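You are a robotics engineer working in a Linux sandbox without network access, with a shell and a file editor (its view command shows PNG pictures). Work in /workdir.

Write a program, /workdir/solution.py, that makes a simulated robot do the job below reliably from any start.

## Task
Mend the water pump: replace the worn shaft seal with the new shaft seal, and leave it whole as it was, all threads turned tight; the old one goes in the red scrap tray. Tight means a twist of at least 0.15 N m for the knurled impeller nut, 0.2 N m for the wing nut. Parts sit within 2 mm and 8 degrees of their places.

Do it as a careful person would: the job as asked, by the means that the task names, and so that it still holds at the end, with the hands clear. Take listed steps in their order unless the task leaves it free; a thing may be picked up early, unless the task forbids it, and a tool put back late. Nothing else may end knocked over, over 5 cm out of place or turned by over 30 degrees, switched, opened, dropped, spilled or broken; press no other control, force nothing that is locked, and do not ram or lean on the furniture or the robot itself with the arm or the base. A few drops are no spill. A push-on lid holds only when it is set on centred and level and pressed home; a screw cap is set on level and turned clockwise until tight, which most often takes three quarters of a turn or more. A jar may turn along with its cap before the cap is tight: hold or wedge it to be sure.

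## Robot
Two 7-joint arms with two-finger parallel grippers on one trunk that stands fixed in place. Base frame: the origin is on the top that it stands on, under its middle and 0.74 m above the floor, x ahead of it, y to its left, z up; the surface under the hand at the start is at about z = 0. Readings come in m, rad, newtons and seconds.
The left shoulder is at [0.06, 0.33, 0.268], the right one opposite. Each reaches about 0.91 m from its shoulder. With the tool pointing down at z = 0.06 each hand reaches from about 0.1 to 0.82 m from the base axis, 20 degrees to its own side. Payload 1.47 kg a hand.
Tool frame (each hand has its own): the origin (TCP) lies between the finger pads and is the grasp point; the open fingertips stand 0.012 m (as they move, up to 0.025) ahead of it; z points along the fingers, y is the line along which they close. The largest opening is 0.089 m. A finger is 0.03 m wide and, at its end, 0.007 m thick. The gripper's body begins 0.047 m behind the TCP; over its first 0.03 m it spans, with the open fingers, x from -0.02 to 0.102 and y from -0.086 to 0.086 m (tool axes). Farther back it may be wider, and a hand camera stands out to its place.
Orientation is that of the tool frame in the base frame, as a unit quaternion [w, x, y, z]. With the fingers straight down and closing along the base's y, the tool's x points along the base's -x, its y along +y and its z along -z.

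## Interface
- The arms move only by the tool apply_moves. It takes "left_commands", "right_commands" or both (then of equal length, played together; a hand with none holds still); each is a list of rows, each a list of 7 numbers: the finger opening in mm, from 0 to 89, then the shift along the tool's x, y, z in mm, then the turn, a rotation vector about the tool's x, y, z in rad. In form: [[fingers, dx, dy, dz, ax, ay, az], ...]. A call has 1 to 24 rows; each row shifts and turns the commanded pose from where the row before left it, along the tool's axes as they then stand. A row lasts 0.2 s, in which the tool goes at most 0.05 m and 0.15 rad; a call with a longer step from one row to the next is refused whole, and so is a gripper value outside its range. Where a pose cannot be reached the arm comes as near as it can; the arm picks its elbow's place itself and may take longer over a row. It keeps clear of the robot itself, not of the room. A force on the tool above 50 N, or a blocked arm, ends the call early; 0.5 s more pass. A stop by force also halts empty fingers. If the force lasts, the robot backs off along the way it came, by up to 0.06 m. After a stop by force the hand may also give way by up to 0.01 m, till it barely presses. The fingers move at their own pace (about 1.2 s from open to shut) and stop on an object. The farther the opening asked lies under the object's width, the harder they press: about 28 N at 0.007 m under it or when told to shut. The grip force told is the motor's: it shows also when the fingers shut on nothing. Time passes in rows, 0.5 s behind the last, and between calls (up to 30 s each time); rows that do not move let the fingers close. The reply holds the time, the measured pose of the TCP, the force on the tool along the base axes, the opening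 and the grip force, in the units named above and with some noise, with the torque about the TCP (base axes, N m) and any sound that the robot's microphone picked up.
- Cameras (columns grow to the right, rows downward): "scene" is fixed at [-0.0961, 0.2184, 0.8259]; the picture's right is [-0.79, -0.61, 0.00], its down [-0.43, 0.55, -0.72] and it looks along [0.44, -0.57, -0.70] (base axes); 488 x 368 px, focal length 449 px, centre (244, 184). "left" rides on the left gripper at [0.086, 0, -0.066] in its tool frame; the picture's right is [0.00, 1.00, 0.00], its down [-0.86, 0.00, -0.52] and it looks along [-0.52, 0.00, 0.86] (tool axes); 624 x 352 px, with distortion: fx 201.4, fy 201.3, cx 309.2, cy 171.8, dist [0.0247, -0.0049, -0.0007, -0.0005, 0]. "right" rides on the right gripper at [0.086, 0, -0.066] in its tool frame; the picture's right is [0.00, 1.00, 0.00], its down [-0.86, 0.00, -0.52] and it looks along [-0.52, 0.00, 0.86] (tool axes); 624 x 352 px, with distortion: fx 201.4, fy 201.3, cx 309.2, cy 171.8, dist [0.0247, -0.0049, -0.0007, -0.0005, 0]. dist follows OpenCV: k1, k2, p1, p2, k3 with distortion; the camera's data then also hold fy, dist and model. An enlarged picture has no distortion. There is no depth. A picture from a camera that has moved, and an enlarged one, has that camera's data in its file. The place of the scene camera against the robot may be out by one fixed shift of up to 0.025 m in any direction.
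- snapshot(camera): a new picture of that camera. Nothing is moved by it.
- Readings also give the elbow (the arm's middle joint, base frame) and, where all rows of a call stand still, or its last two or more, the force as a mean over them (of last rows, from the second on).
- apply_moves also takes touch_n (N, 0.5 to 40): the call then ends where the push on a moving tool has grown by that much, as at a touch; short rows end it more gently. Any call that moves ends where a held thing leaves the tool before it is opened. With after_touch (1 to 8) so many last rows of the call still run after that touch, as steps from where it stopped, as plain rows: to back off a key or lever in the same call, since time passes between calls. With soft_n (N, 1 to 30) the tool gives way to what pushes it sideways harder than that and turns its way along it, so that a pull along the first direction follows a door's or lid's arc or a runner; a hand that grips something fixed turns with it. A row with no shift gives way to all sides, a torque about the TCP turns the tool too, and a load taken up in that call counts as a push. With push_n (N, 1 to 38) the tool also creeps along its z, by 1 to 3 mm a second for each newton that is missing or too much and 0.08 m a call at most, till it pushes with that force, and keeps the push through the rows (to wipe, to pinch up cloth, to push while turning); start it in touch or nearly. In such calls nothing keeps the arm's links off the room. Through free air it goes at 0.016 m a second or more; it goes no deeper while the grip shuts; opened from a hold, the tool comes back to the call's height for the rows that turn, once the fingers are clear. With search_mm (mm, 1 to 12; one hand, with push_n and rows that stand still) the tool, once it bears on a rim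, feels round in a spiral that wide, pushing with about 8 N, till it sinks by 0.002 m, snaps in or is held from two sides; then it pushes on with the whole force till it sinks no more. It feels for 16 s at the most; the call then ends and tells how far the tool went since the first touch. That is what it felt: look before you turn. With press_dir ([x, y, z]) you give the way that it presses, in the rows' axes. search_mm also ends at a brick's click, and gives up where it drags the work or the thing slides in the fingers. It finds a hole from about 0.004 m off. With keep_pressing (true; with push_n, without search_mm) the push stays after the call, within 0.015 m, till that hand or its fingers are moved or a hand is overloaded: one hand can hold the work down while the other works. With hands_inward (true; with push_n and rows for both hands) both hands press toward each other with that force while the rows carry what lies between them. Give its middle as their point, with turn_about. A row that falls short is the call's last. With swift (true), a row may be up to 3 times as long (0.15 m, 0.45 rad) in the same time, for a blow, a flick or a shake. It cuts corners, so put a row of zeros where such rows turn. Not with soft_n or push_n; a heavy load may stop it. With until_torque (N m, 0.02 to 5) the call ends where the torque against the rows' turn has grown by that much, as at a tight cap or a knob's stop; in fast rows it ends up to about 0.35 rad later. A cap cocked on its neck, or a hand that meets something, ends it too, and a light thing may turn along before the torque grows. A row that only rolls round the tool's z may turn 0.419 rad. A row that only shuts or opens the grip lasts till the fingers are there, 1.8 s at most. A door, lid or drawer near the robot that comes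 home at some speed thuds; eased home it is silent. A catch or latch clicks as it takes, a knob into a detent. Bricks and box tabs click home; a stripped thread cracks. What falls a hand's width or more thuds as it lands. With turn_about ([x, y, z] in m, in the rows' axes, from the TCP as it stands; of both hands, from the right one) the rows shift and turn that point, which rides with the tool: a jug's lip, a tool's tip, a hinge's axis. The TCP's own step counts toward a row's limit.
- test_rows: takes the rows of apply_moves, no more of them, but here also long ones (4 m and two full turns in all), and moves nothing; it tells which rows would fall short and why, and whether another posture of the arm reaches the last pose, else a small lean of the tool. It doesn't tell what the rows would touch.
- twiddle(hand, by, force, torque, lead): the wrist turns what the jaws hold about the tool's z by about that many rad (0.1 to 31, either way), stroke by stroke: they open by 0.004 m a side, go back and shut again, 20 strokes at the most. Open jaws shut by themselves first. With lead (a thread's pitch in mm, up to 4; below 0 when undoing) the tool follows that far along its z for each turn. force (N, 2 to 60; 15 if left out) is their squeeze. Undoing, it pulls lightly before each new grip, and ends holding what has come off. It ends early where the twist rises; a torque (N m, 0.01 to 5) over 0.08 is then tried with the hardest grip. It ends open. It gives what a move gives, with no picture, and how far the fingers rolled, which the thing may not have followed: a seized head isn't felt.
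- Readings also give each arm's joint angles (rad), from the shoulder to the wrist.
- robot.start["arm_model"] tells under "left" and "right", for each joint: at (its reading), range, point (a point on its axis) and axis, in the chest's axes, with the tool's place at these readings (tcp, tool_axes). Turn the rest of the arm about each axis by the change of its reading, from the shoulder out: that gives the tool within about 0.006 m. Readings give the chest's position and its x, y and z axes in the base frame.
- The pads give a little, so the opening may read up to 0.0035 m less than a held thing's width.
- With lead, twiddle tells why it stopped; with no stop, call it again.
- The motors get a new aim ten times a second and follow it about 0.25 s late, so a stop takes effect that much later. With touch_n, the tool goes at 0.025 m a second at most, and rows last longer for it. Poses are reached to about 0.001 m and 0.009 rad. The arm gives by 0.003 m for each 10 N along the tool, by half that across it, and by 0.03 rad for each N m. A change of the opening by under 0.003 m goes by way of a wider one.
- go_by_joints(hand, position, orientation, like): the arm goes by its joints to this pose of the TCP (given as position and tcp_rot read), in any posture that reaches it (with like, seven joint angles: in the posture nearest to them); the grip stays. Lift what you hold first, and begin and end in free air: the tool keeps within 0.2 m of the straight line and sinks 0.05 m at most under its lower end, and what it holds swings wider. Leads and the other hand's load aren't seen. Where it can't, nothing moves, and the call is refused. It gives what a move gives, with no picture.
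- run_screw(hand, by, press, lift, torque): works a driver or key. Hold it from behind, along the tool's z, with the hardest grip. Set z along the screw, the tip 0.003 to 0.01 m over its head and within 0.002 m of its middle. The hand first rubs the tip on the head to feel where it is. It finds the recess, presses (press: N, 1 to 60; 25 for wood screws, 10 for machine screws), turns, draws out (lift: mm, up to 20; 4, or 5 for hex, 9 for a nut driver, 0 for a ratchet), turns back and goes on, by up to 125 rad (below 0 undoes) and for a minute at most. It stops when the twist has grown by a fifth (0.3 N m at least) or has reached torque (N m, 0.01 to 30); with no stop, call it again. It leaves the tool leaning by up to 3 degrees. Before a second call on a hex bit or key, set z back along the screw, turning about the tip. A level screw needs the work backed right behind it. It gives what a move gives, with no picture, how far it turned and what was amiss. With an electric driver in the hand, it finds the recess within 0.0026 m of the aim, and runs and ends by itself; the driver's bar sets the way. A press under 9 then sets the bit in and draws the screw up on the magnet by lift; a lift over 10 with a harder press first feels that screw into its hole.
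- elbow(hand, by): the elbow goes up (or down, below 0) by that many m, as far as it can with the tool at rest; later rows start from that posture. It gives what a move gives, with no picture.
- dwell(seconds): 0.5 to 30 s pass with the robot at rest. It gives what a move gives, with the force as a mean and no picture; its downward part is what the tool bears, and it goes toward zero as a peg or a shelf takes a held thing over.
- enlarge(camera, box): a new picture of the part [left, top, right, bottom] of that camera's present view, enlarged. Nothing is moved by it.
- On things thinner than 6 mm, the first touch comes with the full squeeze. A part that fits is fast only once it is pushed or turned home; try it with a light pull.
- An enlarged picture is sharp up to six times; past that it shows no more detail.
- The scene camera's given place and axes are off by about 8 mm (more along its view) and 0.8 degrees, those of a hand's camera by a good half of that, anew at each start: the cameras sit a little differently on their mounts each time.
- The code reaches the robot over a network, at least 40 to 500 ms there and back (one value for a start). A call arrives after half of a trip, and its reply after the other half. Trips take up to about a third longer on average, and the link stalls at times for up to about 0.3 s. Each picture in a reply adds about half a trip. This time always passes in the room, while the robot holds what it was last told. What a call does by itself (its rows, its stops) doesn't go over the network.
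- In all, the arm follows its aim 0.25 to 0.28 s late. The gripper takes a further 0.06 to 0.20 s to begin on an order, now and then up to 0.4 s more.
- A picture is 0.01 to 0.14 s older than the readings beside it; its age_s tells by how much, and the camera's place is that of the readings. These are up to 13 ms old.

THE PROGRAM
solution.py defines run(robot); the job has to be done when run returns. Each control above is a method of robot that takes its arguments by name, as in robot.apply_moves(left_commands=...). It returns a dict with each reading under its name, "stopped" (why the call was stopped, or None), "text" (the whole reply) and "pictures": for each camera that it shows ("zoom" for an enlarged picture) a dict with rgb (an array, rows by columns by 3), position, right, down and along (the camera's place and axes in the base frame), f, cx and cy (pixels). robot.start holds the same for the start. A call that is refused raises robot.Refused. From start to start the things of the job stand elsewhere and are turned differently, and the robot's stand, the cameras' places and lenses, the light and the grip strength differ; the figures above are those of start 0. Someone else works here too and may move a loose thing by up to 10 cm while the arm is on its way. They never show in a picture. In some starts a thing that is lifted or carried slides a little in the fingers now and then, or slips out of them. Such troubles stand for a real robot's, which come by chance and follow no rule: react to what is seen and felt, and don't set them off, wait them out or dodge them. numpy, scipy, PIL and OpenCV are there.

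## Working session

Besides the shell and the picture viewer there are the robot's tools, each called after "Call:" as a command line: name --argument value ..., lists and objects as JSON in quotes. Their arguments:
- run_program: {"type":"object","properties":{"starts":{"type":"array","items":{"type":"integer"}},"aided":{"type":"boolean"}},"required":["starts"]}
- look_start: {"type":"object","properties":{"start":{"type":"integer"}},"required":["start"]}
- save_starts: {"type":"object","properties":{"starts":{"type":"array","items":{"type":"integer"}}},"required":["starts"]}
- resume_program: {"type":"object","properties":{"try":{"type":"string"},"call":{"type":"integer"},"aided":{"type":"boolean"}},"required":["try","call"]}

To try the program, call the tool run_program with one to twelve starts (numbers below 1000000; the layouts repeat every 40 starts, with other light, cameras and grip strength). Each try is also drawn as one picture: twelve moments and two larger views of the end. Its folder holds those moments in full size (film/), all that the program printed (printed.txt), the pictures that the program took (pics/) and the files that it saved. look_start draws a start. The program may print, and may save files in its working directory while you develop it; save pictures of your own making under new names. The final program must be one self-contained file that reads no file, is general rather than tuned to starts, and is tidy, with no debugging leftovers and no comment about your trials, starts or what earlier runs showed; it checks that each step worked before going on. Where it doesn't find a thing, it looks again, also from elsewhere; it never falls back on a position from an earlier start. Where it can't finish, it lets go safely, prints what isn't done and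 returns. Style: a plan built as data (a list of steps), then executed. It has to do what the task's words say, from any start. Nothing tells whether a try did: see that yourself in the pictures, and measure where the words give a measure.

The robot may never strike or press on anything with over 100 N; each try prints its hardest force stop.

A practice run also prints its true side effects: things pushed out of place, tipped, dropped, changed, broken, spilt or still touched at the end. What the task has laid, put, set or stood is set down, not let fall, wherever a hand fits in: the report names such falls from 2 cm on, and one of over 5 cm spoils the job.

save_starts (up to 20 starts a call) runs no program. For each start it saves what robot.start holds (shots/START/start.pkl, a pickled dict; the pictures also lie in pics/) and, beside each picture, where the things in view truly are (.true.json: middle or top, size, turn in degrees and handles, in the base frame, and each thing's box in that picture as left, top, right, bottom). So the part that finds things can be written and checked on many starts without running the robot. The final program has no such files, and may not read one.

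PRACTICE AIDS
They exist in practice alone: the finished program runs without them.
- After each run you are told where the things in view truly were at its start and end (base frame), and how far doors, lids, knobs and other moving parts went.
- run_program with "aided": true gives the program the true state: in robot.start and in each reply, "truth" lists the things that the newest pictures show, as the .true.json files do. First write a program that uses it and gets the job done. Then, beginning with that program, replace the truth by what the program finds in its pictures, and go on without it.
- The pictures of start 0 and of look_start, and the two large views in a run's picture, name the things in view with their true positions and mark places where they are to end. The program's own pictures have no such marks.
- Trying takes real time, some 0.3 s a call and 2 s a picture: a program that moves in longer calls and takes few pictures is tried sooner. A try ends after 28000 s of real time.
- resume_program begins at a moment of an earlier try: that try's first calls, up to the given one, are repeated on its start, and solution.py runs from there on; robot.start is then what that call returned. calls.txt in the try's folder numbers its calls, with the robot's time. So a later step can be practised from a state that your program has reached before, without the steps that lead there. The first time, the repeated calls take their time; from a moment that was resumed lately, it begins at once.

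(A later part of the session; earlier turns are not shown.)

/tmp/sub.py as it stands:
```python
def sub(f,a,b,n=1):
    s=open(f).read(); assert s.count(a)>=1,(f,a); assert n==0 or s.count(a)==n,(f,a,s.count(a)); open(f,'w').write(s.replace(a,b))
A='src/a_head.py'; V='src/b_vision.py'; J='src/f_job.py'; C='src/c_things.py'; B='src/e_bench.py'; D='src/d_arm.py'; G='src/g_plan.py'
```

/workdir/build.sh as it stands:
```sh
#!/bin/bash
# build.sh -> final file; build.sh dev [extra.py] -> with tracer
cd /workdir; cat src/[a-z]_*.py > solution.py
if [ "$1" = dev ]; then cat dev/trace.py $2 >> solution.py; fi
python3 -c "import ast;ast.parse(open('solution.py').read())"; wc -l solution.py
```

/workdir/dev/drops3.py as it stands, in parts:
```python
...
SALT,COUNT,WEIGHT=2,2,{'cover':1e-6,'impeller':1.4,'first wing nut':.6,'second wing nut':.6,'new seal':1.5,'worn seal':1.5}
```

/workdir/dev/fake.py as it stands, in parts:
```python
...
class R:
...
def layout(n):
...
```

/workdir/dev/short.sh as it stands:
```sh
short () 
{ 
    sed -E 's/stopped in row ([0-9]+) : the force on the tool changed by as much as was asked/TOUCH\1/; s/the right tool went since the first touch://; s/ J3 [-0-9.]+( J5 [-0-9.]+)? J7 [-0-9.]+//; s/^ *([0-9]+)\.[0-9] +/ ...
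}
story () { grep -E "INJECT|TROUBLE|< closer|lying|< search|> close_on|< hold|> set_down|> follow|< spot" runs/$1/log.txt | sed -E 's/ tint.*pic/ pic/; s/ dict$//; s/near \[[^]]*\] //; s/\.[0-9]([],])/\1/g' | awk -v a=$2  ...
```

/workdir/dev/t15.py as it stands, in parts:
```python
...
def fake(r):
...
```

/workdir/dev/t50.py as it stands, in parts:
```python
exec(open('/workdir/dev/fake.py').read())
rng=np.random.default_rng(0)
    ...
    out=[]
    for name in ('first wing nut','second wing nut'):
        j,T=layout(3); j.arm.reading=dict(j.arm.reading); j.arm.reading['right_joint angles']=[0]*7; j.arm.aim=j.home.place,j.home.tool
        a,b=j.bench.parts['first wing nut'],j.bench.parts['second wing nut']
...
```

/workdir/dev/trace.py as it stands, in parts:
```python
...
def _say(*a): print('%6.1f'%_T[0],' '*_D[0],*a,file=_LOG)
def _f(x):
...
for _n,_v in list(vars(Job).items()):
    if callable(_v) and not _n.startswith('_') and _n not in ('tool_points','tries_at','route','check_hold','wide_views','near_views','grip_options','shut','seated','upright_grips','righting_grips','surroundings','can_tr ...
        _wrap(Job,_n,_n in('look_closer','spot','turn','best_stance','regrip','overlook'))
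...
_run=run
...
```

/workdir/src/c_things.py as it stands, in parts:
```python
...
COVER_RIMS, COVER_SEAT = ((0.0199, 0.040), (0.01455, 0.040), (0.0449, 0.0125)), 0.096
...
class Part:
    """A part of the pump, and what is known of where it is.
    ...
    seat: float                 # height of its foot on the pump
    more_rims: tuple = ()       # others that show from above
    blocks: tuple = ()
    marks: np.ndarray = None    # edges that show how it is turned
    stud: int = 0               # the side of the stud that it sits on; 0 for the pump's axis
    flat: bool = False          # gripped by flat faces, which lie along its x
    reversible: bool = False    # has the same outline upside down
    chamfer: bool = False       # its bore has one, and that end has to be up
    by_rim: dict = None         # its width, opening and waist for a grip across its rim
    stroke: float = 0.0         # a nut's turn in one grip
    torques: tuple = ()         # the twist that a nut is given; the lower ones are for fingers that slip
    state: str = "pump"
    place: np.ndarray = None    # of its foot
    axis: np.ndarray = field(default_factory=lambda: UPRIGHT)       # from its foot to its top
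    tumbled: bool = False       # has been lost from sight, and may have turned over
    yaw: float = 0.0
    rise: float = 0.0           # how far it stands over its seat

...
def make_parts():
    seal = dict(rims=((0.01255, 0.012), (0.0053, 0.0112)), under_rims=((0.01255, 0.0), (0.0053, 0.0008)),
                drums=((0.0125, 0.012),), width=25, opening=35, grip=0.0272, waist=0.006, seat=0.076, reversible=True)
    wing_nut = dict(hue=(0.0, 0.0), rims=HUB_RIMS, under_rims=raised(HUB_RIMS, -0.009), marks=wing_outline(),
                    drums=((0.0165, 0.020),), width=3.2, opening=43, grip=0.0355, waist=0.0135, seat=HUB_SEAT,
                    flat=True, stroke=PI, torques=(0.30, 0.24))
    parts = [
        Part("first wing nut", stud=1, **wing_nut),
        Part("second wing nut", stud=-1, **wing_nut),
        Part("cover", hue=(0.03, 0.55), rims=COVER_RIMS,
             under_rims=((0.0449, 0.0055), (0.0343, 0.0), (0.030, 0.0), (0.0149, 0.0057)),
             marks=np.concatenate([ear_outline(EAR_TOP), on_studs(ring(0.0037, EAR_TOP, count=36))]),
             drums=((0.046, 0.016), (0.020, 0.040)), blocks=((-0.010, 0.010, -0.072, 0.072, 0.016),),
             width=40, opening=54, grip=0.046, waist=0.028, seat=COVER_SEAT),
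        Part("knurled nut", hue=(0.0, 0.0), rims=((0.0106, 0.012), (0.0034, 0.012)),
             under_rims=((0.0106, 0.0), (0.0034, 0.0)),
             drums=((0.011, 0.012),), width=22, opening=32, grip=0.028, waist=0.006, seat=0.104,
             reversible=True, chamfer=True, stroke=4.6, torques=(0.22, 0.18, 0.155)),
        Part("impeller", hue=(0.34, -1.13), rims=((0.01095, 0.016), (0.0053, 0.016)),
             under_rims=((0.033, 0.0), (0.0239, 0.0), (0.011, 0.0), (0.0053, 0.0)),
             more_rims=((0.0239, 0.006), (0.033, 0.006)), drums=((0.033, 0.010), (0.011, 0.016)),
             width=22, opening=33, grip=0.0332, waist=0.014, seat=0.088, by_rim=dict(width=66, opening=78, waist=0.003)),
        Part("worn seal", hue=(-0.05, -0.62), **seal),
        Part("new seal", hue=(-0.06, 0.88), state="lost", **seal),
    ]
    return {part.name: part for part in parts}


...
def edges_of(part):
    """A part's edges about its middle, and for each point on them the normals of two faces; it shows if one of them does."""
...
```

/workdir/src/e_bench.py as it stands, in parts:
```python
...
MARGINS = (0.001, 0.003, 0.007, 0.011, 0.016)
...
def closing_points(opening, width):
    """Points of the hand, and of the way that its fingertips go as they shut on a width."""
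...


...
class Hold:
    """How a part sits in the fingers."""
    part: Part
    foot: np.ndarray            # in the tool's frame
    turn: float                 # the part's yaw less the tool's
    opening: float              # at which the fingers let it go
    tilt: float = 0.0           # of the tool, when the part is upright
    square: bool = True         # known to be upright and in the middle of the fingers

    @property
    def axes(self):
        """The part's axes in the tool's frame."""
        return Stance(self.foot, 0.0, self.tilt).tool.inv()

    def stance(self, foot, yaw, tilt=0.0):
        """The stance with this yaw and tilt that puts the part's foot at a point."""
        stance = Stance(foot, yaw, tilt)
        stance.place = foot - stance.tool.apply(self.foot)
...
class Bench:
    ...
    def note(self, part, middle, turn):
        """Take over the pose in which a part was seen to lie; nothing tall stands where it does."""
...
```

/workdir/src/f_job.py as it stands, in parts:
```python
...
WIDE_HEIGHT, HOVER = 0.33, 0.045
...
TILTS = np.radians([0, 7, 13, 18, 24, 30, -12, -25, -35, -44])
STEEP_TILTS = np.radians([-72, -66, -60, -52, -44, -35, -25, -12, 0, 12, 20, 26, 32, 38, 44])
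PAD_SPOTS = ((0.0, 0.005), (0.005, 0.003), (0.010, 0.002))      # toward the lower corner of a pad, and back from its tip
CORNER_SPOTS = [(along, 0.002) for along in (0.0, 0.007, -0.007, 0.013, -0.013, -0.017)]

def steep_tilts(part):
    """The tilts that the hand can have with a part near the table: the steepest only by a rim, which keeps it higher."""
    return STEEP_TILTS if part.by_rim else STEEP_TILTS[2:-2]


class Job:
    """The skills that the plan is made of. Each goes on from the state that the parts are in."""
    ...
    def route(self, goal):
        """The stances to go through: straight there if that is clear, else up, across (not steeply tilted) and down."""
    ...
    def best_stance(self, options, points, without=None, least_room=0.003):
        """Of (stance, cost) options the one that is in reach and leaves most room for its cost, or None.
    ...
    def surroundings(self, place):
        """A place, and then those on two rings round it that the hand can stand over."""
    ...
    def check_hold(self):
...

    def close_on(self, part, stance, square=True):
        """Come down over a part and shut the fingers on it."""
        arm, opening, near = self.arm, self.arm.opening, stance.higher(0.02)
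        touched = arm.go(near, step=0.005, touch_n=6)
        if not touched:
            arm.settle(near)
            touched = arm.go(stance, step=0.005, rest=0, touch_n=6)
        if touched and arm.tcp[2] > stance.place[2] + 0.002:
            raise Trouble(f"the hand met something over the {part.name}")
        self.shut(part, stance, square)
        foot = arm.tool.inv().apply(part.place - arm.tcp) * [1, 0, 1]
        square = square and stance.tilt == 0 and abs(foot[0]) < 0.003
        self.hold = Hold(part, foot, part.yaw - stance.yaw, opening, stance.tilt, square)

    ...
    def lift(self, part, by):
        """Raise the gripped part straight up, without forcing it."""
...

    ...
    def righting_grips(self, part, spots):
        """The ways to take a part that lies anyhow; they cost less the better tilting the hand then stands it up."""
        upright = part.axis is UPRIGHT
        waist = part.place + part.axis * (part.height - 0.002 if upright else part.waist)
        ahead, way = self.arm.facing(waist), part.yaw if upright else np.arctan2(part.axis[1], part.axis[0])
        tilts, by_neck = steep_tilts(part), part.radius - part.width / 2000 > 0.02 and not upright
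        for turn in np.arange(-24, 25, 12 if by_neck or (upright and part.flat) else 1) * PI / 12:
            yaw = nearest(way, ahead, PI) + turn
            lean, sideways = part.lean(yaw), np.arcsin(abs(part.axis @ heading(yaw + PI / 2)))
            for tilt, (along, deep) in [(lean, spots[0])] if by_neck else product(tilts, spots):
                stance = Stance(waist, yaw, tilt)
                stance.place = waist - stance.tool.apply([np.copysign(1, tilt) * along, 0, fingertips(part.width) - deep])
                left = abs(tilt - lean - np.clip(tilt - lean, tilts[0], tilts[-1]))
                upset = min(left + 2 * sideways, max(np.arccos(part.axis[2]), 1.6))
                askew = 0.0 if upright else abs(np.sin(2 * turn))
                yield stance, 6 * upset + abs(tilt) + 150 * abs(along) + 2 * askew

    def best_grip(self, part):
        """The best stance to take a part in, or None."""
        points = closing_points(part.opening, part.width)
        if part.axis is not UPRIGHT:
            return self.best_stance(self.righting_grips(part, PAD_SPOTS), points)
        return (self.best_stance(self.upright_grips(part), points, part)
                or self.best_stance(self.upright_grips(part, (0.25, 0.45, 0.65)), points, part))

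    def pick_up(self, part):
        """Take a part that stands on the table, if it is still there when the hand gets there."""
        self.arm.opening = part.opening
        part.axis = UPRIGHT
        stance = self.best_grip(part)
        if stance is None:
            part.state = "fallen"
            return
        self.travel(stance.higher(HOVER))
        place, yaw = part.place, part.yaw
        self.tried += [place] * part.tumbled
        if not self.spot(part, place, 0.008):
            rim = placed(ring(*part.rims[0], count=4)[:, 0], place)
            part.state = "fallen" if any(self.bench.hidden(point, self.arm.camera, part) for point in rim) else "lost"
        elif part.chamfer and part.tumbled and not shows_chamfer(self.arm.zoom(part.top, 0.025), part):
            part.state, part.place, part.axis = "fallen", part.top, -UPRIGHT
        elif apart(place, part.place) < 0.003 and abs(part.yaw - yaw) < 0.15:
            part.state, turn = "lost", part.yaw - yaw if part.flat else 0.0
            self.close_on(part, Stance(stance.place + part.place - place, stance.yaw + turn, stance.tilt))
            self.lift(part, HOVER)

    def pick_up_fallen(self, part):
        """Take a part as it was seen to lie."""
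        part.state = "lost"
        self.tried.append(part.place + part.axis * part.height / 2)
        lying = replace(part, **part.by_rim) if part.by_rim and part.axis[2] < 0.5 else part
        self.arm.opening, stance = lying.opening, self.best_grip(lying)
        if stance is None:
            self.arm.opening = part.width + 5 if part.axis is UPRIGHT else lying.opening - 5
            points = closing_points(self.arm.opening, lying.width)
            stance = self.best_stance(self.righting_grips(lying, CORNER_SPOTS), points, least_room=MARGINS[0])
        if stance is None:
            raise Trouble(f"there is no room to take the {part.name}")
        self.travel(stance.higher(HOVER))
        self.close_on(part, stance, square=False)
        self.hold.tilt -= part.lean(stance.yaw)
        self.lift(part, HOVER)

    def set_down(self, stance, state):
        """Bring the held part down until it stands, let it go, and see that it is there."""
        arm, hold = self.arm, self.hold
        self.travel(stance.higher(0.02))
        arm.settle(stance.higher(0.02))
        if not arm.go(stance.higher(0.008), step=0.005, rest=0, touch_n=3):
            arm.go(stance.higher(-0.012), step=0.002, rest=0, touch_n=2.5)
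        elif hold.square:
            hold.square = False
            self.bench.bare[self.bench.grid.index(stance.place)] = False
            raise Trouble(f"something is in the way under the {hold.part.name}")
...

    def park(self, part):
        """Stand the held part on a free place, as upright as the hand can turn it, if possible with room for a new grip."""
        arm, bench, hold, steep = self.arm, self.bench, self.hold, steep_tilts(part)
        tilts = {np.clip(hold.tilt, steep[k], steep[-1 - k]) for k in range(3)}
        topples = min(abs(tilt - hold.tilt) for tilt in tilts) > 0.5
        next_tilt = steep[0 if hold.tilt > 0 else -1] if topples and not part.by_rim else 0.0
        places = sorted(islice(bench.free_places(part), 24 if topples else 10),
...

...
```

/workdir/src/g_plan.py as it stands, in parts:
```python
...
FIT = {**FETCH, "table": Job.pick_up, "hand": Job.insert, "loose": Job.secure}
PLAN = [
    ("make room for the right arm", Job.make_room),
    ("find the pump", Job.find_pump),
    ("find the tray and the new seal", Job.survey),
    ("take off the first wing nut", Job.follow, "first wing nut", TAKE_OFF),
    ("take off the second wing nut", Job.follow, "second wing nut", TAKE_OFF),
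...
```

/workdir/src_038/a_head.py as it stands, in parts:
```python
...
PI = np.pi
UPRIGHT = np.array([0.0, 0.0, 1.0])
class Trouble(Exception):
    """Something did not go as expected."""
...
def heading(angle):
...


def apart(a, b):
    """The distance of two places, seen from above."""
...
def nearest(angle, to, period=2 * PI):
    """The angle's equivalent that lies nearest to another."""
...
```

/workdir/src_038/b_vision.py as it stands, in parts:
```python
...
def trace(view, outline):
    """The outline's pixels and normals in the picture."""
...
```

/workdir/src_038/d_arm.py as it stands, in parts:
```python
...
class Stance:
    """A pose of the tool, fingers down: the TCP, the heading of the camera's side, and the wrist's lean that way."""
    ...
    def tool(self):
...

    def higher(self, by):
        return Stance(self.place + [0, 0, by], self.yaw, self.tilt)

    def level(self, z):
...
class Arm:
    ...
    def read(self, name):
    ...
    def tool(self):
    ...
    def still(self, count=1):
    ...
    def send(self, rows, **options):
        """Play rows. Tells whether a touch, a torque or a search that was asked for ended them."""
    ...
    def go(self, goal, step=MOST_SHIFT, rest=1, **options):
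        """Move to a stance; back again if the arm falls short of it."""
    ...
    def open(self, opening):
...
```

```bash
cd /workdir && cp -r src src_040a && python3 - <<'E'
exec(open('dev/sub.py').read())
sub(C,'''    by_rim: dict = None         # its width, opening and waist for a grip across its rim
''','''    approach: float = None      # the angle to its axis at which the fingers have to come, if only one will do
    tilts: tuple = (-60, 32)    # how far the hand can tilt with it near the table, in degrees
    overturned: tuple = ()      # other grips: from what lean on each is used, and what it changes of the above
''')
sub(C,'''             width=40, opening=54, grip=0.046, waist=0.028, seat=COVER_SEAT),
''','''             width=40, opening=54, grip=0.046, waist=0.028, seat=COVER_SEAT, approach=0.0,
             overturned=((1.0, across_the_neck), (2.0, by_the_spigot))),
''')
sub(C,'''seat=0.088, by_rim=dict(width=66, opening=78, waist=0.003)),''','''seat=0.088, overturned=((1.05, by_the_rim),)),''')
sub(C,'''    parts = [
''','''    across_the_neck = dict(waist=0.033, approach=PI / 2, tilts=(-72, 44))
    by_the_spigot = dict(width=68.6, opening=80, waist=-0.0005, approach=PI, tilts=(-44, 44))
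    by_the_rim = dict(width=66, opening=78, waist=0.003, tilts=(-72, 44))
    parts = [
''')
sub(J,'''STEEP_TILTS = np.radians([-72, -66, -60, -52, -44, -35, -25, -12, 0, 12, 20, 26, 32, 38, 44])
''','''STEEP_TILTS = (-72, -66, -60, -52, -44, -35, -25, -12, 0, 12, 20, 26, 32, 38, 44)
''')
sub(J,'''def steep_tilts(part):
    """The tilts that the hand can have with a part near the table: the steepest only by a rim, which keeps it higher."""
    return STEEP_TILTS if part.by_rim else STEEP_TILTS[2:-2]
''','''def steep_tilts(least, most):
    return np.radians([tilt for tilt in STEEP_TILTS if least <= tilt <= most])
''')
sub(J,'''        tilts, by_neck = steep_tilts(part), part.radius - part.width / 2000 > 0.02 and not upright
        for turn in np.arange(-24, 25, 12 if by_neck or (upright and part.flat) else 1) * PI / 12:
            yaw = nearest(way, ahead, PI) + turn
            lean, sideways = part.lean(yaw), np.arcsin(abs(part.axis @ heading(yaw + PI / 2)))
            for tilt, (along, deep) in [(lean, spots[0])] if by_neck else product(tilts, spots):
''','''        tilts = steep_tilts(*part.tilts)
        for turn in np.arange(-24, 25, 12 if upright and part.flat else 1) * PI / 12:
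            yaw = nearest(way, ahead, PI) + turn
            lean, sideways = part.lean(yaw), np.arcsin(abs(part.axis @ heading(yaw + PI / 2)))
            grips = product(tilts, spots)
            if part.approach is not None and not upright:
                grips = [(lean - np.copysign(part.approach, lean), spots[0])] if sideways < 0.08 else []
            for tilt, (along, deep) in grips:
''')
sub(J,'''        lying = replace(part, **part.by_rim) if part.by_rim and part.axis[2] < 0.5 else part
        self.arm.opening, stance = lying.opening, self.best_grip(lying)
        if stance is None:
            self.arm.opening = part.width + 5 if part.axis is UPRIGHT else lying.opening - 5
            points = closing_points(self.arm.opening, lying.width)
            stance = self.best_stance(self.righting_grips(lying, CORNER_SPOTS), points, least_room=MARGINS[0])
        if stance is None:
            raise Trouble(f"there is no room to take the {part.name}")
        self.travel(stance.higher(HOVER))
        self.close_on(part, stance, square=False)
        self.hold.tilt -= part.lean(stance.yaw)
        self.lift(part, HOVER)
''','''        ways = [replace(part, **changes) for lean, changes in part.overturned if part.axis[2] < np.cos(lean)] or [part]
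        for find_grip, way in product((self.best_grip, self.tight_grip), ways):
            stance = find_grip(way)
            if stance:
                back = UPRIGHT if way.approach is None else -1.5 * stance.tool.apply(UPRIGHT)
                self.travel(stance.shifted(HOVER * back))
                self.close_on(part, stance, square=False)
                self.hold.tilt, self.hold.tilts = stance.tilt - part.lean(stance.yaw), way.tilts
                return self.lift(part, HOVER)
        raise Trouble(f"there is no room to take the {part.name}")
''')
sub(J,'''        """The best stance to take a part in, or None."""
        points = closing_points(part.opening, part.width)
''','''        """The best stance to take a part in, or None. The fingers' opening is set for it."""
        self.arm.opening, points = part.opening, closing_points(part.opening, part.width)
''')
sub(J,'''    def pick_up(self, part):
        """Take a part that stands on the table, if it is still there when the hand gets there."""
        self.arm.opening = part.opening
''','''    def tight_grip(self, part):
        """The same where room is short: with the fingers less wide, and with their corners if need be."""
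        self.arm.opening = part.width + 5 if part.axis is UPRIGHT else part.opening - 5
        points = closing_points(self.arm.opening, part.width)
        return self.best_stance(self.righting_grips(part, CORNER_SPOTS), points, least_room=MARGINS[0])

    def pick_up(self, part):
        """Take a part that stands on the table, if it is still there when the hand gets there."""
''')
sub(J,'''        """Come down over a part and shut the fingers on it."""
        arm, opening, near = self.arm, self.arm.opening, stance.higher(0.02)
''','''        """Come straight down to a part and shut the fingers on it."""
        arm, opening, back = self.arm, self.arm.opening, self.arm.stance.place - stance.place
        near = stance.shifted(0.02 * (UPRIGHT if square else back / np.linalg.norm(back)))
''')
sub(J,'''        arm, bench, hold, steep = self.arm, self.bench, self.hold, steep_tilts(part)
''','''        arm, bench, hold, steep = self.arm, self.bench, self.hold, steep_tilts(*self.hold.tilts)
''')
sub(J,"if topples and not part.by_rim else 0.0","if topples and hold.tilts[0] > STEEP_TILTS[0] else 0.0")
sub(J,"arm.go(stance.higher(-0.012), step=0.002, rest=0, touch_n=2.5)","arm.go(stance.higher(-0.012 if hold.square else -0.03), step=0.002, rest=0, touch_n=2.5)")
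sub(B,'''    square: bool = True         # known to be upright and in the middle of the fingers
''','''    square: bool = True         # known to be upright and in the middle of the fingers
    tilts: tuple = Part.tilts
''')
sub(D,'''    def higher(self, by):
        return Stance(self.place + [0, 0, by], self.yaw, self.tilt)
''','''    def shifted(self, shift):
        return Stance(self.place + shift, self.yaw, self.tilt)

    def higher(self, by):
        return self.shifted(by * UPRIGHT)
''')
sub('dev/trace.py',"'best_grip',","'best_grip','tight_grip',")
s=open('dev/drops3.py').read()
print(s[:200])
E
cat > dev/drops4.py <<'E'

def dev_run(robot):
    if not robot.start.get('truth'): return _run(robot)
    rng=np.random.default_rng(int(abs(robot.start['right_position'][0]*1e4+robot.start['right_position'][2]*1e6))+SALT)
    keys=[(n,ph) for n in _NAMES for ph in ('off','on') if (n,ph) not in (('new seal','off'),('worn seal','on'))]
    w=np.array([WEIGHT.get(n,1.0) for n,_ in keys]); todo=set(TODO) or {keys[k] for k in rng.choice(len(keys),COUNT,replace=False,p=w/w.sum())}
    _say('TODO',todo); phase=['off']; tr=Job.travel; fo=Job.follow
    def travel(self,goal):
        h,arm=self.hold,self.arm
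        if h and h.square and h.part.state=='hand' and (h.part.name,phase[0]) in todo:
            corners=[arm.stance,*self.route(goal)]
            way=[s for a,b in zip(corners,corners[1:]) for s in arm.way(a,b,0.025)]
            near=[k for k,s in enumerate(way) if RANGE[0]<=apart(s.place,self.bench.pump)<RANGE[1]]
            if near:
                k=int(rng.choice(near)); todo.remove((h.part.name,phase[0]))
                rows=arm.rows(way[:k+1]); more=arm.rows(way[k+1:k+3],(way[k].place,way[k].tool))+arm.still(2)
                if len(rows)>12: arm.send(rows[:-8]); rows=rows[-8:]
                _say('INJECT',h.part.name,phase[0],_f(way[k].place-self.bench.pump))
                arm.send(rows+[[h.part.width+12,*r[1:]] for r in more]); arm.opening=h.part.width+12
                arm.go(arm.stance.higher(.04)); arm.opening=0; arm.send(arm.still()); self.check_hold()
        return tr(self,goal)
    Job.travel=travel
    def follow(self,name,skills):
        phase[0]='on' if skills is FIT else 'off'; return fo(self,name,skills)
    PLAN[:]=[(w_,follow if f is fo else f,*a) for w_,f,*a in PLAN][:STEPS]
    globals()['ATTEMPTS']=TRIES
    _run(robot)
E
(cat dev/drops4.py; echo "SALT,COUNT,WEIGHT,TODO,RANGE,STEPS,TRIES=3,1,{},[('cover','off')],(.03,.085),6,5") > dev/x5.py
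./build.sh && python3 dev/lint.py; python3 dev/t50.py | head -3
cat > dev/t55.py <<'E'
exec(open('/workdir/dev/fake.py').read())
rng=np.random.default_rng(0)
for tilt in (180,132.3,132.3,132.3,132.3,132.3,132.3,132.3,132.3,178,180,30):
    j,T=layout(int(rng.integers(40))); j.arm.reading=dict(j.arm.reading); j.arm.reading['right_joint angles']=[0]*7; j.arm.aim=j.home.place,j.home.tool; b=j.bench
    b.bare=b.others==0
    for n in ('first wing nut','second wing nut'): b.parts[n].state='lost'
    p=b.parts['cover']; turn=Rotation.from_euler('ZY',[rng.uniform(-PI,PI),np.radians(tilt)])
    mid=b.pump+.125*heading(rng.uniform(.8,2)); mid[2]=-turn.apply(edges_of(p)[0][:,0])[:,2].min(); b.note(p,mid,turn)
    got=[]; j.travel=lambda s:None; j.lift=lambda *a:None
    def co(part,stance,square=True): got.append((stance,j.arm.opening)); j.hold=Hold(part,stance.tool.inv().apply(part.place-stance.place),0,j.arm.opening,square=False); part.state='hand'
    j.close_on=co; j.set_down=lambda s,st:got.append((s,0))
    try: j.pick_up_fallen(p); j.park(p)
    except Trouble as e: print(e)
    print(tilt,[(np.round(s.place*1e3).tolist(),round(np.degrees(s.yaw)),round(np.degrees(s.tilt)),o) for s,o in got],j.hold and round(np.degrees(j.hold.tilt)))
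print(np.array(j.surroundings(np.array([.243,.011,0])))[:,:2].round(2).tolist())
E
python3 dev/t55.py
```

```text
def dev_run(robot):
    if not robot.start.get('truth'): return _run(robot)
    rng=np.random.default_rng(int(abs(robot.start['right_position'][0]*1e4+robot.start['right_position'][2]*1e6))+SALT)
   
1846 solution.py
unknown attrs set()
(0, 0.018) 0 ['tight t0 o8 along -0 dyaw 0', 'tight t0 o8 along -0 dyaw 0']
(0.018, 0.008) 0.3 ['tight t26 o8 along 12 dyaw 0', 'tight t0 o8 along -13 dyaw -0']
(0.012, 0.015) 0.15 ['NO', 'tight t32 o8 along -1 dyaw 0']
180 [([286.0, 24.0, 54.0], 82, 0, 80), ([220.0, 165.0, 72.0], 114, 44, 0)] 180
there is no room to take the cover
132.3 [] None
132.3 [([257.0, 18.0, 33.0], 38, 42, 54), ([164.0, 94.0, 59.0], -11, -72, 0)] -90
132.3 [([183.0, 54.0, 36.0], 16, 42, 49), ([213.0, 156.0, 60.0], 0, -72, 0)] -90
there is no room to take the cover
132.3 [] None
132.3 [([265.0, -40.0, 51.0], 12, 48, 80), ([281.0, 64.0, 72.0], 61, 44, 0)] 180
132.3 [([204.0, 71.0, 33.0], 131, 42, 54), ([216.0, 156.0, 59.0], 0, -72, 0)] -90
132.3 [([228.0, 75.0, 51.0], 108, 48, 80), ([220.0, 165.0, 72.0], 114, 44, 0)] 180
132.3 [([217.0, 73.0, 51.0], 45, 48, 80), ([222.0, 164.0, 72.0], 128, 44, 0)] 180
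178 [([206.0, 54.0, 55.0], 68, -2, 80), ([228.0, 147.0, 72.0], 114, -44, 0)] -180
180 [([154.0, 45.0, 54.0], 164, 0, 80), ([228.0, 147.0, 72.0], 114, -44, 0)] -180
30 [([257.0, 17.0, 58.0], 67, 30, 54), ([472.0, -60.0, 47.0], 33, 0, 0)] 0
[[0.24, 0.01], [0.44, 0.01], [0.34, 0.18], [0.12, 0.01], [0.14, -0.16], [0.34, -0.16], [0.61, 0.01], [0.56, 0.2], [0.24, 0.38], [0.12, -0.31], [0.24, -0.36], [0.43, -0.31], [0.56, -0.17]]
```

```bash
cd /workdir && ./build.sh dev dev/x5.py
```

```text
1985 solution.py
```

Call:
run_program --starts '[0,6,15,22,33,35]' --aided true

```text
start 0: the program ran to its end; ended at 513 s after 245 calls; force stops 0; side effects: none; picture: runs/040_start0/film.png
truly, at the start (base frame, m): new shaft seal middle [0.199, -0.372, 0.006], turned 88.0 degrees; brass impeller middle [0.253, -0.12, 0.096], turned -90.0 degrees; pump cover middle [0.253, -0.12, 0.116], turned -90.0 degrees; knurled impeller nut middle [0.253, -0.12, 0.11], turned -90.0 degrees; wing nut middle [0.253, -0.058, 0.12], turned -90.0 degrees; wing nut middle [0.253, -0.182, 0.12], turned -90.0 degrees; red scrap tray top [0.328, -0.32, 0.004], turned -90.0 degrees; leaflet middle [0.552, -0.036, 0.133], turned -78.0 degrees; water pump body middle [0.258, -0.12, 0.06], turned -90.0 degrees; creased slot liner middle [0.337, -0.542, 0.039], turned -90.0 degrees; creased slot liner middle [0.291, -0.542, 0.039], turned -90.0 degrees; creased slot liner middle [0.337, -0.598, 0.039], turned -90.0 degrees; creased slot liner middle [0.245, -0.542, 0.039], turned -90.0 degrees; creased slot liner middle [0.291, -0.598, 0.039], turned -90.0 degrees; scrap tray middle [0.328, -0.32, 0.016], turned -90.0 degrees; creased slot liner middle [0.245, -0.598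, 0.039], turned -90.0 degrees
truly, at the end (base frame, m): new shaft seal middle [0.199, -0.372, 0.006], turned 88.0 degrees; brass impeller middle [0.253, -0.12, 0.096], turned -90.0 degrees; pump cover middle [0.168, 0.094, 0.02], turned 151.0 degrees; knurled impeller nut middle [0.253, -0.12, 0.11], turned -90.0 degrees; wing nut middle [0.321, 0.029, 0.01], turned 14.0 degrees; wing nut middle [0.372, -0.213, 0.01], turned -5.0 degrees; red scrap tray top [0.328, -0.32, 0.004], turned -90.0 degrees; fuse cover middle [0.238, 0.275, 0.015], turned -90.0 degrees; water pump body middle [0.258, -0.12, 0.06], turned -90.0 degrees; small wound stator middle [0.233, 0.365, 0.019], turned -90.0 degrees; three-eared end shield middle [0.347, 0.335, 0.014], turned -90.0 degrees; seal card middle [0.213, -0.29, 0.002], turned -90.0 degrees; leaflet middle [0.552, -0.036, 0.133], turned -78.0 degrees; ventilator frame middle [0.293, 0.52, 0.033], turned -90.0 degrees; scrap tray middle [0.328, -0.32, 0.016], turned -90.0 degrees
Trouble: the cover has left the fingers.
The new seal is in, the pump is closed and tight, and the worn seal lies in the red tray.

start 6: the program ran to its end; ended at 310 s after 171 calls; force stops 0; side effects: none; picture: runs/040_start6/film.png
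truly, at the start (base frame, m): new shaft seal middle [0.159, -0.563, 0.006], turned -175.0 degrees; brass impeller middle [0.253, -0.32, 0.096], turned -90.0 degrees; pump cover middle [0.253, -0.32, 0.116], turned -90.0 degrees; knurled impeller nut middle [0.253, -0.32, 0.11], turned -90.0 degrees; wing nut middle [0.253, -0.258, 0.12], turned -90.0 degrees; wing nut middle [0.253, -0.382, 0.12], turned -90.0 degrees; red scrap tray top [0.328, -0.52, 0.004], turned -90.0 degrees; water pump body middle [0.258, -0.32, 0.06], turned -90.0 degrees; leaflet middle [0.561, -0.236, 0.133], turned -101.0 degrees; scrap tray middle [0.328, -0.52, 0.016], turned -90.0 degrees; seal card middle [0.213, -0.49, 0.002], turned -90.0 degrees; three-eared end shield middle [0.347, 0.135, 0.014], turned -90.0 degrees; fuse cover middle [0.238, 0.075, 0.015], turned -90.0 degrees
truly, at the end (base frame, m): new shaft seal middle [0.159, -0.563, 0.006], turned -175.0 degrees; brass impeller middle [0.253, -0.32, 0.096], turned -90.0 degrees; pump cover middle [0.331, -0.22, 0.023], turned -50.0 degrees; knurled impeller nut middle [0.253, -0.32, 0.11], turned -90.0 degrees; wing nut middle [0.182, -0.136, 0.01], turned 18.0 degrees; wing nut middle [0.255, -0.174, 0.01], turned 13.0 degrees; red scrap tray top [0.328, -0.52, 0.004], turned -90.0 degrees; water pump body middle [0.257, -0.32, 0.06], turned -90.0 degrees; leaflet middle [0.561, -0.236, 0.133], turned -101.0 degrees; seal card middle [0.213, -0.49, 0.002], turned -90.0 degrees; scrap tray middle [0.328, -0.52, 0.016], turned -90.0 degrees; fuse cover middle [0.238, 0.075, 0.015], turned -90.0 degrees; ventilator frame middle [0.293, 0.32, 0.033], turned -90.0 degrees
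Trouble: the cover has left the fingers.
The new seal is in, the pump is closed and tight, and the worn seal lies in the red tray.

start 15: the program ran to its end; ended at 3584 s after 1091 calls; force stops 0; side effects: none; picture: runs/040_start15/film.png
truly, at the start (base frame, m): new shaft seal middle [0.17, -0.315, 0.006], turned 81.0 degrees; brass impeller middle [0.253, -0.12, 0.096], turned -90.0 degrees; pump cover middle [0.253, -0.12, 0.116], turned -90.0 degrees; knurled impeller nut middle [0.253, -0.12, 0.11], turned -90.0 degrees; wing nut middle [0.253, -0.058, 0.12], turned -90.0 degrees; wing nut middle [0.253, -0.182, 0.12], turned -90.0 degrees; red scrap tray top [0.328, -0.32, 0.004], turned -90.0 degrees; creased slot liner middle [0.337, -0.542, 0.039], turned -90.0 degrees; creased slot liner middle [0.291, -0.542, 0.039], turned -90.0 degrees; creased slot liner middle [0.245, -0.542, 0.039], turned -90.0 degrees; creased slot liner middle [0.337, -0.598, 0.039], turned -90.0 degrees; creased slot liner middle [0.291, -0.598, 0.039], turned -90.0 degrees; creased slot liner middle [0.199, -0.542, 0.039], turned -90.0 degrees; scrap tray middle [0.328, -0.32, 0.016], turned -90.0 degrees; creased slot liner middle [0.245, -0.598, 0.039], turned -90.0 degrees; water pump body middle [0.258, -0.12, 0.06], turned -90.0 degrees
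truly, at the end (base frame, m): new shaft seal middle [0.17, -0.315, 0.006], turned 81.0 degrees; brass impeller middle [0.253, -0.12, 0.096], turned -90.0 degrees; pump cover middle [0.254, -0.058, 0.101], turned -94.0 degrees; knurled impeller nut middle [0.253, -0.12, 0.11], turned -90.0 degrees; wing nut middle [0.323, 0.036, 0.01], turned -166.0 degrees; wing nut middle [0.266, 0.022, 0.01], turned -170.0 degrees; red scrap tray top [0.328, -0.32, 0.004], turned -90.0 degrees; water pump body middle [0.258, -0.12, 0.06], turned -90.0 degrees; seal card middle [0.213, -0.29, 0.002], turned -90.0 degrees; scrap tray middle [0.328, -0.32, 0.016], turned -90.0 degrees; creased slot liner middle [0.245, -0.542, 0.039], turned -90.0 degrees; creased slot liner middle [0.291, -0.542, 0.039], turned -90.0 degrees; creased slot liner middle [0.199, -0.542, 0.039], turned -90.0 degrees; creased slot liner middle [0.337, -0.542, 0.039], turned -90.0 degrees; liner rack middle [0.268, -0.57, 0.015], turned -90.0 degrees; leaflet middle [0.551, 0.0, 0.133], turned -91.0 degrees
Trouble: stopped in row 7 (right hand): the held thing left the tool; the commanded pose is now the measured one.
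Trouble: the cover has left the fingers.
Trouble: the cover sticks.
Trouble: the fingers did not get the cover.
Trouble: the cover is not to be seen.
Trouble: the fingers did not get the cover.
Not done: take off the cover.

start 22: the program ran to its end; ended at 783 s after 325 calls; force stops 0; side effects: none; picture: runs/040_start22/film.png
truly, at the start (base frame, m): new shaft seal middle [0.197, -0.231, 0.006], turned 137.0 degrees; pump cover middle [0.203, -0.12, 0.116], turned -90.0 degrees; knurled impeller nut middle [0.203, -0.12, 0.11], turned -90.0 degrees; wing nut middle [0.203, -0.058, 0.12], turned -90.0 degrees; wing nut middle [0.203, -0.182, 0.12], turned -90.0 degrees; red scrap tray top [0.25, -0.326, 0.004], turned 87.0 degrees; leaflet middle [0.475, -0.174, 0.133], turned -93.0 degrees; creased slot liner middle [0.287, -0.542, 0.039], turned -90.0 degrees; creased slot liner middle [0.241, -0.542, 0.039], turned -90.0 degrees; water pump body middle [0.208, -0.12, 0.06], turned -90.0 degrees; creased slot liner middle [0.287, -0.598, 0.039], turned -90.0 degrees; creased slot liner middle [0.241, -0.598, 0.039], turned -90.0 degrees; creased slot liner middle [0.195, -0.542, 0.039], turned -90.0 degrees; creased slot liner middle [0.195, -0.598, 0.039], turned -90.0 degrees; liner rack middle [0.218, -0.57, 0.015], turned -90.0 degrees; scrap tray middle [0.25, -0.326, 0.016], turned 87.0 degrees
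truly, at the end (base frame, m): new shaft seal middle [0.197, -0.231, 0.006], turned 137.0 degrees; brass impeller middle [0.203, -0.12, 0.096], turned -90.0 degrees; pump cover middle [0.172, 0.099, 0.028], turned 168.0 degrees; knurled impeller nut middle [0.203, -0.12, 0.11], turned -90.0 degrees; wing nut middle [0.27, -0.001, 0.01], turned -148.0 degrees; wing nut middle [0.3, 0.075, 0.01], turned -161.0 degrees; red scrap tray top [0.25, -0.326, 0.004], turned 87.0 degrees; fuse cover middle [0.187, 0.273, 0.015], turned -90.0 degrees; three-eared end shield middle [0.297, 0.335, 0.014], turned -90.0 degrees; water pump body middle [0.208, -0.12, 0.06], turned -90.0 degrees; leaflet middle [0.576, 0.52, 0.133], turned -90.0 degrees
Trouble: the cover has left the fingers.
Trouble: the hand met something over the cover.
Trouble: the hand met something over the cover.
Trouble: the hand met something over the cover.
Trouble: a pose is out of reach.
Not done: take off the cover.

start 33: the program ran to its end; ended at 296 s after 168 calls; force stops 0; side effects: none; picture: runs/040_start33/film.png
truly, at the start (base frame, m): new shaft seal middle [0.19, 0.068, 0.006], turned 33.0 degrees; pump cover middle [0.203, -0.07, 0.116], turned -90.0 degrees; knurled impeller nut middle [0.203, -0.07, 0.11], turned -90.0 degrees; wing nut middle [0.203, -0.008, 0.12], turned -90.0 degrees; wing nut middle [0.203, -0.132, 0.12], turned -90.0 degrees; red scrap tray top [0.252, -0.208, 0.004], turned -180.0 degrees; leaflet middle [0.51, -0.157, 0.133], turned -78.0 degrees; scrap tray middle [0.252, -0.208, 0.016], turned -180.0 degrees; water pump body middle [0.208, -0.07, 0.06], turned -90.0 degrees; seal card middle [0.163, -0.24, 0.002], turned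 -90.0 degrees; creased slot liner middle [0.287, -0.492, 0.039], turned -90.0 degrees; creased slot liner middle [0.241, -0.492, 0.039], turned -90.0 degrees; creased slot liner middle [0.195, -0.492, 0.039], turned -90.0 degrees
truly, at the end (base frame, m): new shaft seal middle [0.19, 0.068, 0.006], turned 33.0 degrees; brass impeller middle [0.203, -0.07, 0.096], turned -90.0 degrees; pump cover middle [0.323, 0.134, 0.02], turned -43.0 degrees; knurled impeller nut middle [0.203, -0.07, 0.11], turned -90.0 degrees; wing nut middle [0.147, 0.131, 0.01], turned -140.0 degrees; wing nut middle [0.239, 0.06, 0.01], turned 163.0 degrees; red scrap tray top [0.252, -0.208, 0.004], turned -180.0 degrees; water pump body middle [0.208, -0.07, 0.06], turned -90.0 degrees; scrap tray middle [0.252, -0.208, 0.016], turned -180.0 degrees; leaflet middle [0.51, -0.157, 0.133], turned -78.0 degrees; seal card middle [0.163, -0.24, 0.002], turned -90.0 degrees; fuse cover middle [0.188, 0.325, 0.015], turned -90.0 degrees; three-eared end shield middle [0.297, 0.385, 0.014], turned -90.0 degrees; small wound stator middle [0.183, 0.415, 0.019], turned -90.0 degrees; ventilator frame middle [0.243, 0.57, 0.033], turned -90.0 degrees; leaflet middle [0.576, 0.57, 0.133], turned -90.0 degrees
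Trouble: the cover has left the fingers.
The new seal is in, the pump is closed and tight, and the worn seal lies in the red tray.

start 35: the program ran to its end; ended at 1308 s after 447 calls; force stops 0; side effects: none; picture: runs/040_start35/film.png
truly, at the start (base frame, m): new shaft seal middle [0.194, -0.374, 0.006], turned 2.0 degrees; pump cover middle [0.253, -0.12, 0.116], turned -90.0 degrees; wing nut middle [0.253, -0.058, 0.12], turned -90.0 degrees; wing nut middle [0.253, -0.182, 0.12], turned -90.0 degrees; red scrap tray top [0.307, -0.266, 0.004], turned -1.0 degrees; leaflet middle [0.54, -0.172, 0.133], turned -77.0 degrees; creased slot liner middle [0.337, -0.542, 0.039], turned -90.0 degrees; creased slot liner middle [0.291, -0.542, 0.039], turned -90.0 degrees; creased slot liner middle [0.337, -0.598, 0.039], turned -90.0 degrees; creased slot liner middle [0.291, -0.598, 0.039], turned -90.0 degrees; creased slot liner middle [0.245, -0.542, 0.039], turned -90.0 degrees; creased slot liner middle [0.245, -0.598, 0.039], turned -90.0 degrees; liner rack middle [0.268, -0.57, 0.015], turned -90.0 degrees; water pump body middle [0.258, -0.12, 0.06], turned -90.0 degrees; large bare stator middle [0.368, -0.755, 0.033], turned -90.0 degrees; leaflet middle [0.612, -0.755, 0.133], turned -90.0 degrees
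truly, at the end (base frame, m): new shaft seal middle [0.194, -0.374, 0.006], turned 2.0 degrees; brass impeller middle [0.253, -0.12, 0.096], turned -90.0 degrees; pump cover middle [0.173, 0.094, 0.02], turned 159.0 degrees; knurled impeller nut middle [0.253, -0.12, 0.11], turned -90.0 degrees; wing nut middle [0.292, 0.029, 0.01], turned -163.0 degrees; red scrap tray top [0.307, -0.266, 0.004], turned -1.0 degrees; water pump body middle [0.258, -0.12, 0.06], turned -90.0 degrees; three-eared end shield middle [0.347, 0.335, 0.014], turned -90.0 degrees; scrap tray middle [0.307, -0.266, 0.016], turned -1.0 degrees; seal card middle [0.213, -0.29, 0.002], turned -90.0 degrees; ventilator frame middle [0.293, 0.52, 0.033], turned -90.0 degrees; leaflet middle [0.54, -0.172, 0.133], turned -77.0 degrees
Trouble: the cover has left the fingers.
Trouble: the fingers did not get the cover.
Trouble: a pose is out of reach.
The new seal is in, the pump is closed and tight, and the worn seal lies in the red tray.
```

```bash
cd /workdir; ls -l --time-style=full-iso runs/040_start*/log.txt | awk '{print $7,$9}'; ls -l --time-style=full-iso runs/040_start15/v0{00,20,40,80}.pkl runs/040_start15/v{150,250}.pkl runs/040_start35/v000.pkl | awk '{print $7,$9}'; . dev/short.sh; for s in 0 6 22; do echo == $s; story 040_start$s 270 2000 140 | grep -v "spot cover False" | head -24; done
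```

```text
14:18:41.624830338 runs/040_start0/log.txt
16:33:24.574340154 runs/040_start15/log.txt
14:27:51.737650395 runs/040_start22/log.txt
14:10:44.456135320 runs/040_start33/log.txt
14:45:44.888757439 runs/040_start35/log.txt
14:11:19.700850185 runs/040_start6/log.txt
14:02:01.099017529 runs/040_start15/v000.pkl
14:11:12.025732051 runs/040_start15/v020.pkl
14:14:26.257420380 runs/040_start15/v040.pkl
14:31:49.372794961 runs/040_start15/v080.pkl
15:05:29.174390281 runs/040_start15/v150.pkl
16:00:07.920557010 runs/040_start15/v250.pkl
14:02:05.812875059 runs/040_start35/v000.pkl
== 0
272 > set_down S([371, -212, 35] y35 t0) table
282 < spot second wing nut True [371, -213, 0] yaw 36.7 TRUE [372, -213, 10] foot 0 yaw -5.0 tilt 0  pic 16
282 > follow cover
285 < spot cover True [253, -120, 96] yaw -0.6 TRUE [253, -120, 116] foot 96 yaw -90.0 tilt 0  pic 17
285 > close_on cover S([252, -120, 142] y-0 t0)
291 < hold [0, -0, 46] gap 40.0
294 > set_down S([171, 91, 46] y75 t0) table
294 INJECT cover off [-10, 76, 177]
299 !! TROUBLE the cover has left the fingers
303 > follow cover
315 lying ([204, 51, 19],[253, -32, 31],[261, -51, 79]) TRUE [205, 51, 20] foot 0 yaw 104.0 tilt 180 pic 25
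356 < closer 0.86 [204, 51, 18] tilt 179 TRUE [205, 51, 20] foot 0 yaw 104.0 tilt 180 pic 28
356 < search fallen [204, 51, 40] axis [-17, 0, -999] rise 0.000
381 > close_on cover S([204, 51, 54] y-0 t1)
389 < hold [0, 0, 13] gap 69.0
392 > set_down S([174, 101, 71] y75 t44) table
419 lying ([167, 79, 26],[224, -57, 45]) TRUE [167, 79, 27] foot -29 yaw 174.0 tilt 133 pic 36
462 < closer 0.51 [167, 79, 26] tilt 133 TRUE [167, 79, 27] foot -29 yaw 174.0 tilt 133 pic 39
462 < search fallen [170, 93, 41] axis [-171, -713, -679] rise 0.000
487 > close_on cover S([161, 57, 33] y76 t-43)
494 < hold [32, -0, 19] gap 39.2
497 > set_down S([169, 82, 88] y75 t44) table
512 < spot cover True [168, 95, 0] yaw 61.3 TRUE [168, 94, 20] foot 0 yaw 151.0 tilt 0  pic 40
== 6
276 > set_down S([255, -175, 35] y52 t0) table
286 < spot second wing nut True [254, -173, 0] yaw 52.1 TRUE [255, -174, 10] foot 0 yaw 13.0 tilt 0  pic 16
286 > follow cover
289 < spot cover True [252, -320, 96] yaw -0.6 TRUE [253, -320, 116] foot 96 yaw -90.0 tilt 0  pic 17
289 > close_on cover S([252, -320, 142] y-0 t0)
296 < hold [-1, -0, 45] gap 40.1
298 > set_down S([368, -91, 45] y38 t0) table
298 INJECT cover off [53, 49, 177]
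304 !! TROUBLE the cover has left the fingers
308 > follow cover
309 < spot cover True [330, -219, 0] yaw 40.7 TRUE [331, -220, 23] foot -4 yaw -50.0 tilt 5 pic 20
309 < search table [330, -219, 0] axis [0, 0, 1000] rise 0.000
== 22
270 > set_down S([299, 76, 35] y59 t0) table
283 < spot second wing nut True [299, 74, 0] yaw 59.4 TRUE [300, 75, 10] foot 0 yaw -161.0 tilt 0  pic 16
283 > follow cover
287 < spot cover True [203, -119, 96] yaw -0.0 TRUE [203, -120, 116] foot 96 yaw -90.0 tilt 0  pic 17
287 > close_on cover S([202, -119, 142] y0 t0)
294 < hold [-0, 0, 45] gap 39.8
297 > set_down S([163, 104, 45] y77 t0) table
297 INJECT cover off [2, 79, 177]
303 !! TROUBLE the cover has left the fingers
307 > follow cover
321 lying ([194, 29, 21],[202, -34, 37],[201, -54, 74]) TRUE [195, 29, 20] foot 0 yaw 58.0 tilt 180 pic 25
364 < closer 0.87 [194, 29, 19] tilt 180 TRUE [195, 29, 20] foot 0 yaw 58.0 tilt 180 pic 28
364 < search fallen [194, 29, 40] axis [4, -3, -1000] rise 0.000
390 > close_on cover S([194, 29, 54] y-38 t-0)
397 < hold [-0, -0, 13] gap 68.8
400 > set_down S([161, 95, 71] y77 t-44) table
433 lying ([162, 115, 28],[189, -49, 60]) TRUE [162, 115, 27] foot -29 yaw 171.0 tilt 133 pic 35
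477 < closer 0.66 [162, 115, 28] tilt 132 TRUE [162, 115, 27] foot -29 yaw 171.0 tilt 133 pic 38
477 < search fallen [158, 101, 41] axis [209, 708, -673] rise 0.000
501 > close_on cover S([168, 137, 33] y74 t42)
507 !! TROUBLE the hand met something over the cover
511 > follow cover
525 lying ([171, 110, 28],[188, -48, 59]) TRUE [171, 109, 28] foot -30 yaw 168.0 tilt 133 pic 44
568 < closer 0.67 [171, 110, 28] tilt 132 TRUE [171, 109, 28] foot -30 yaw 168.0 tilt 133 pic 47
```

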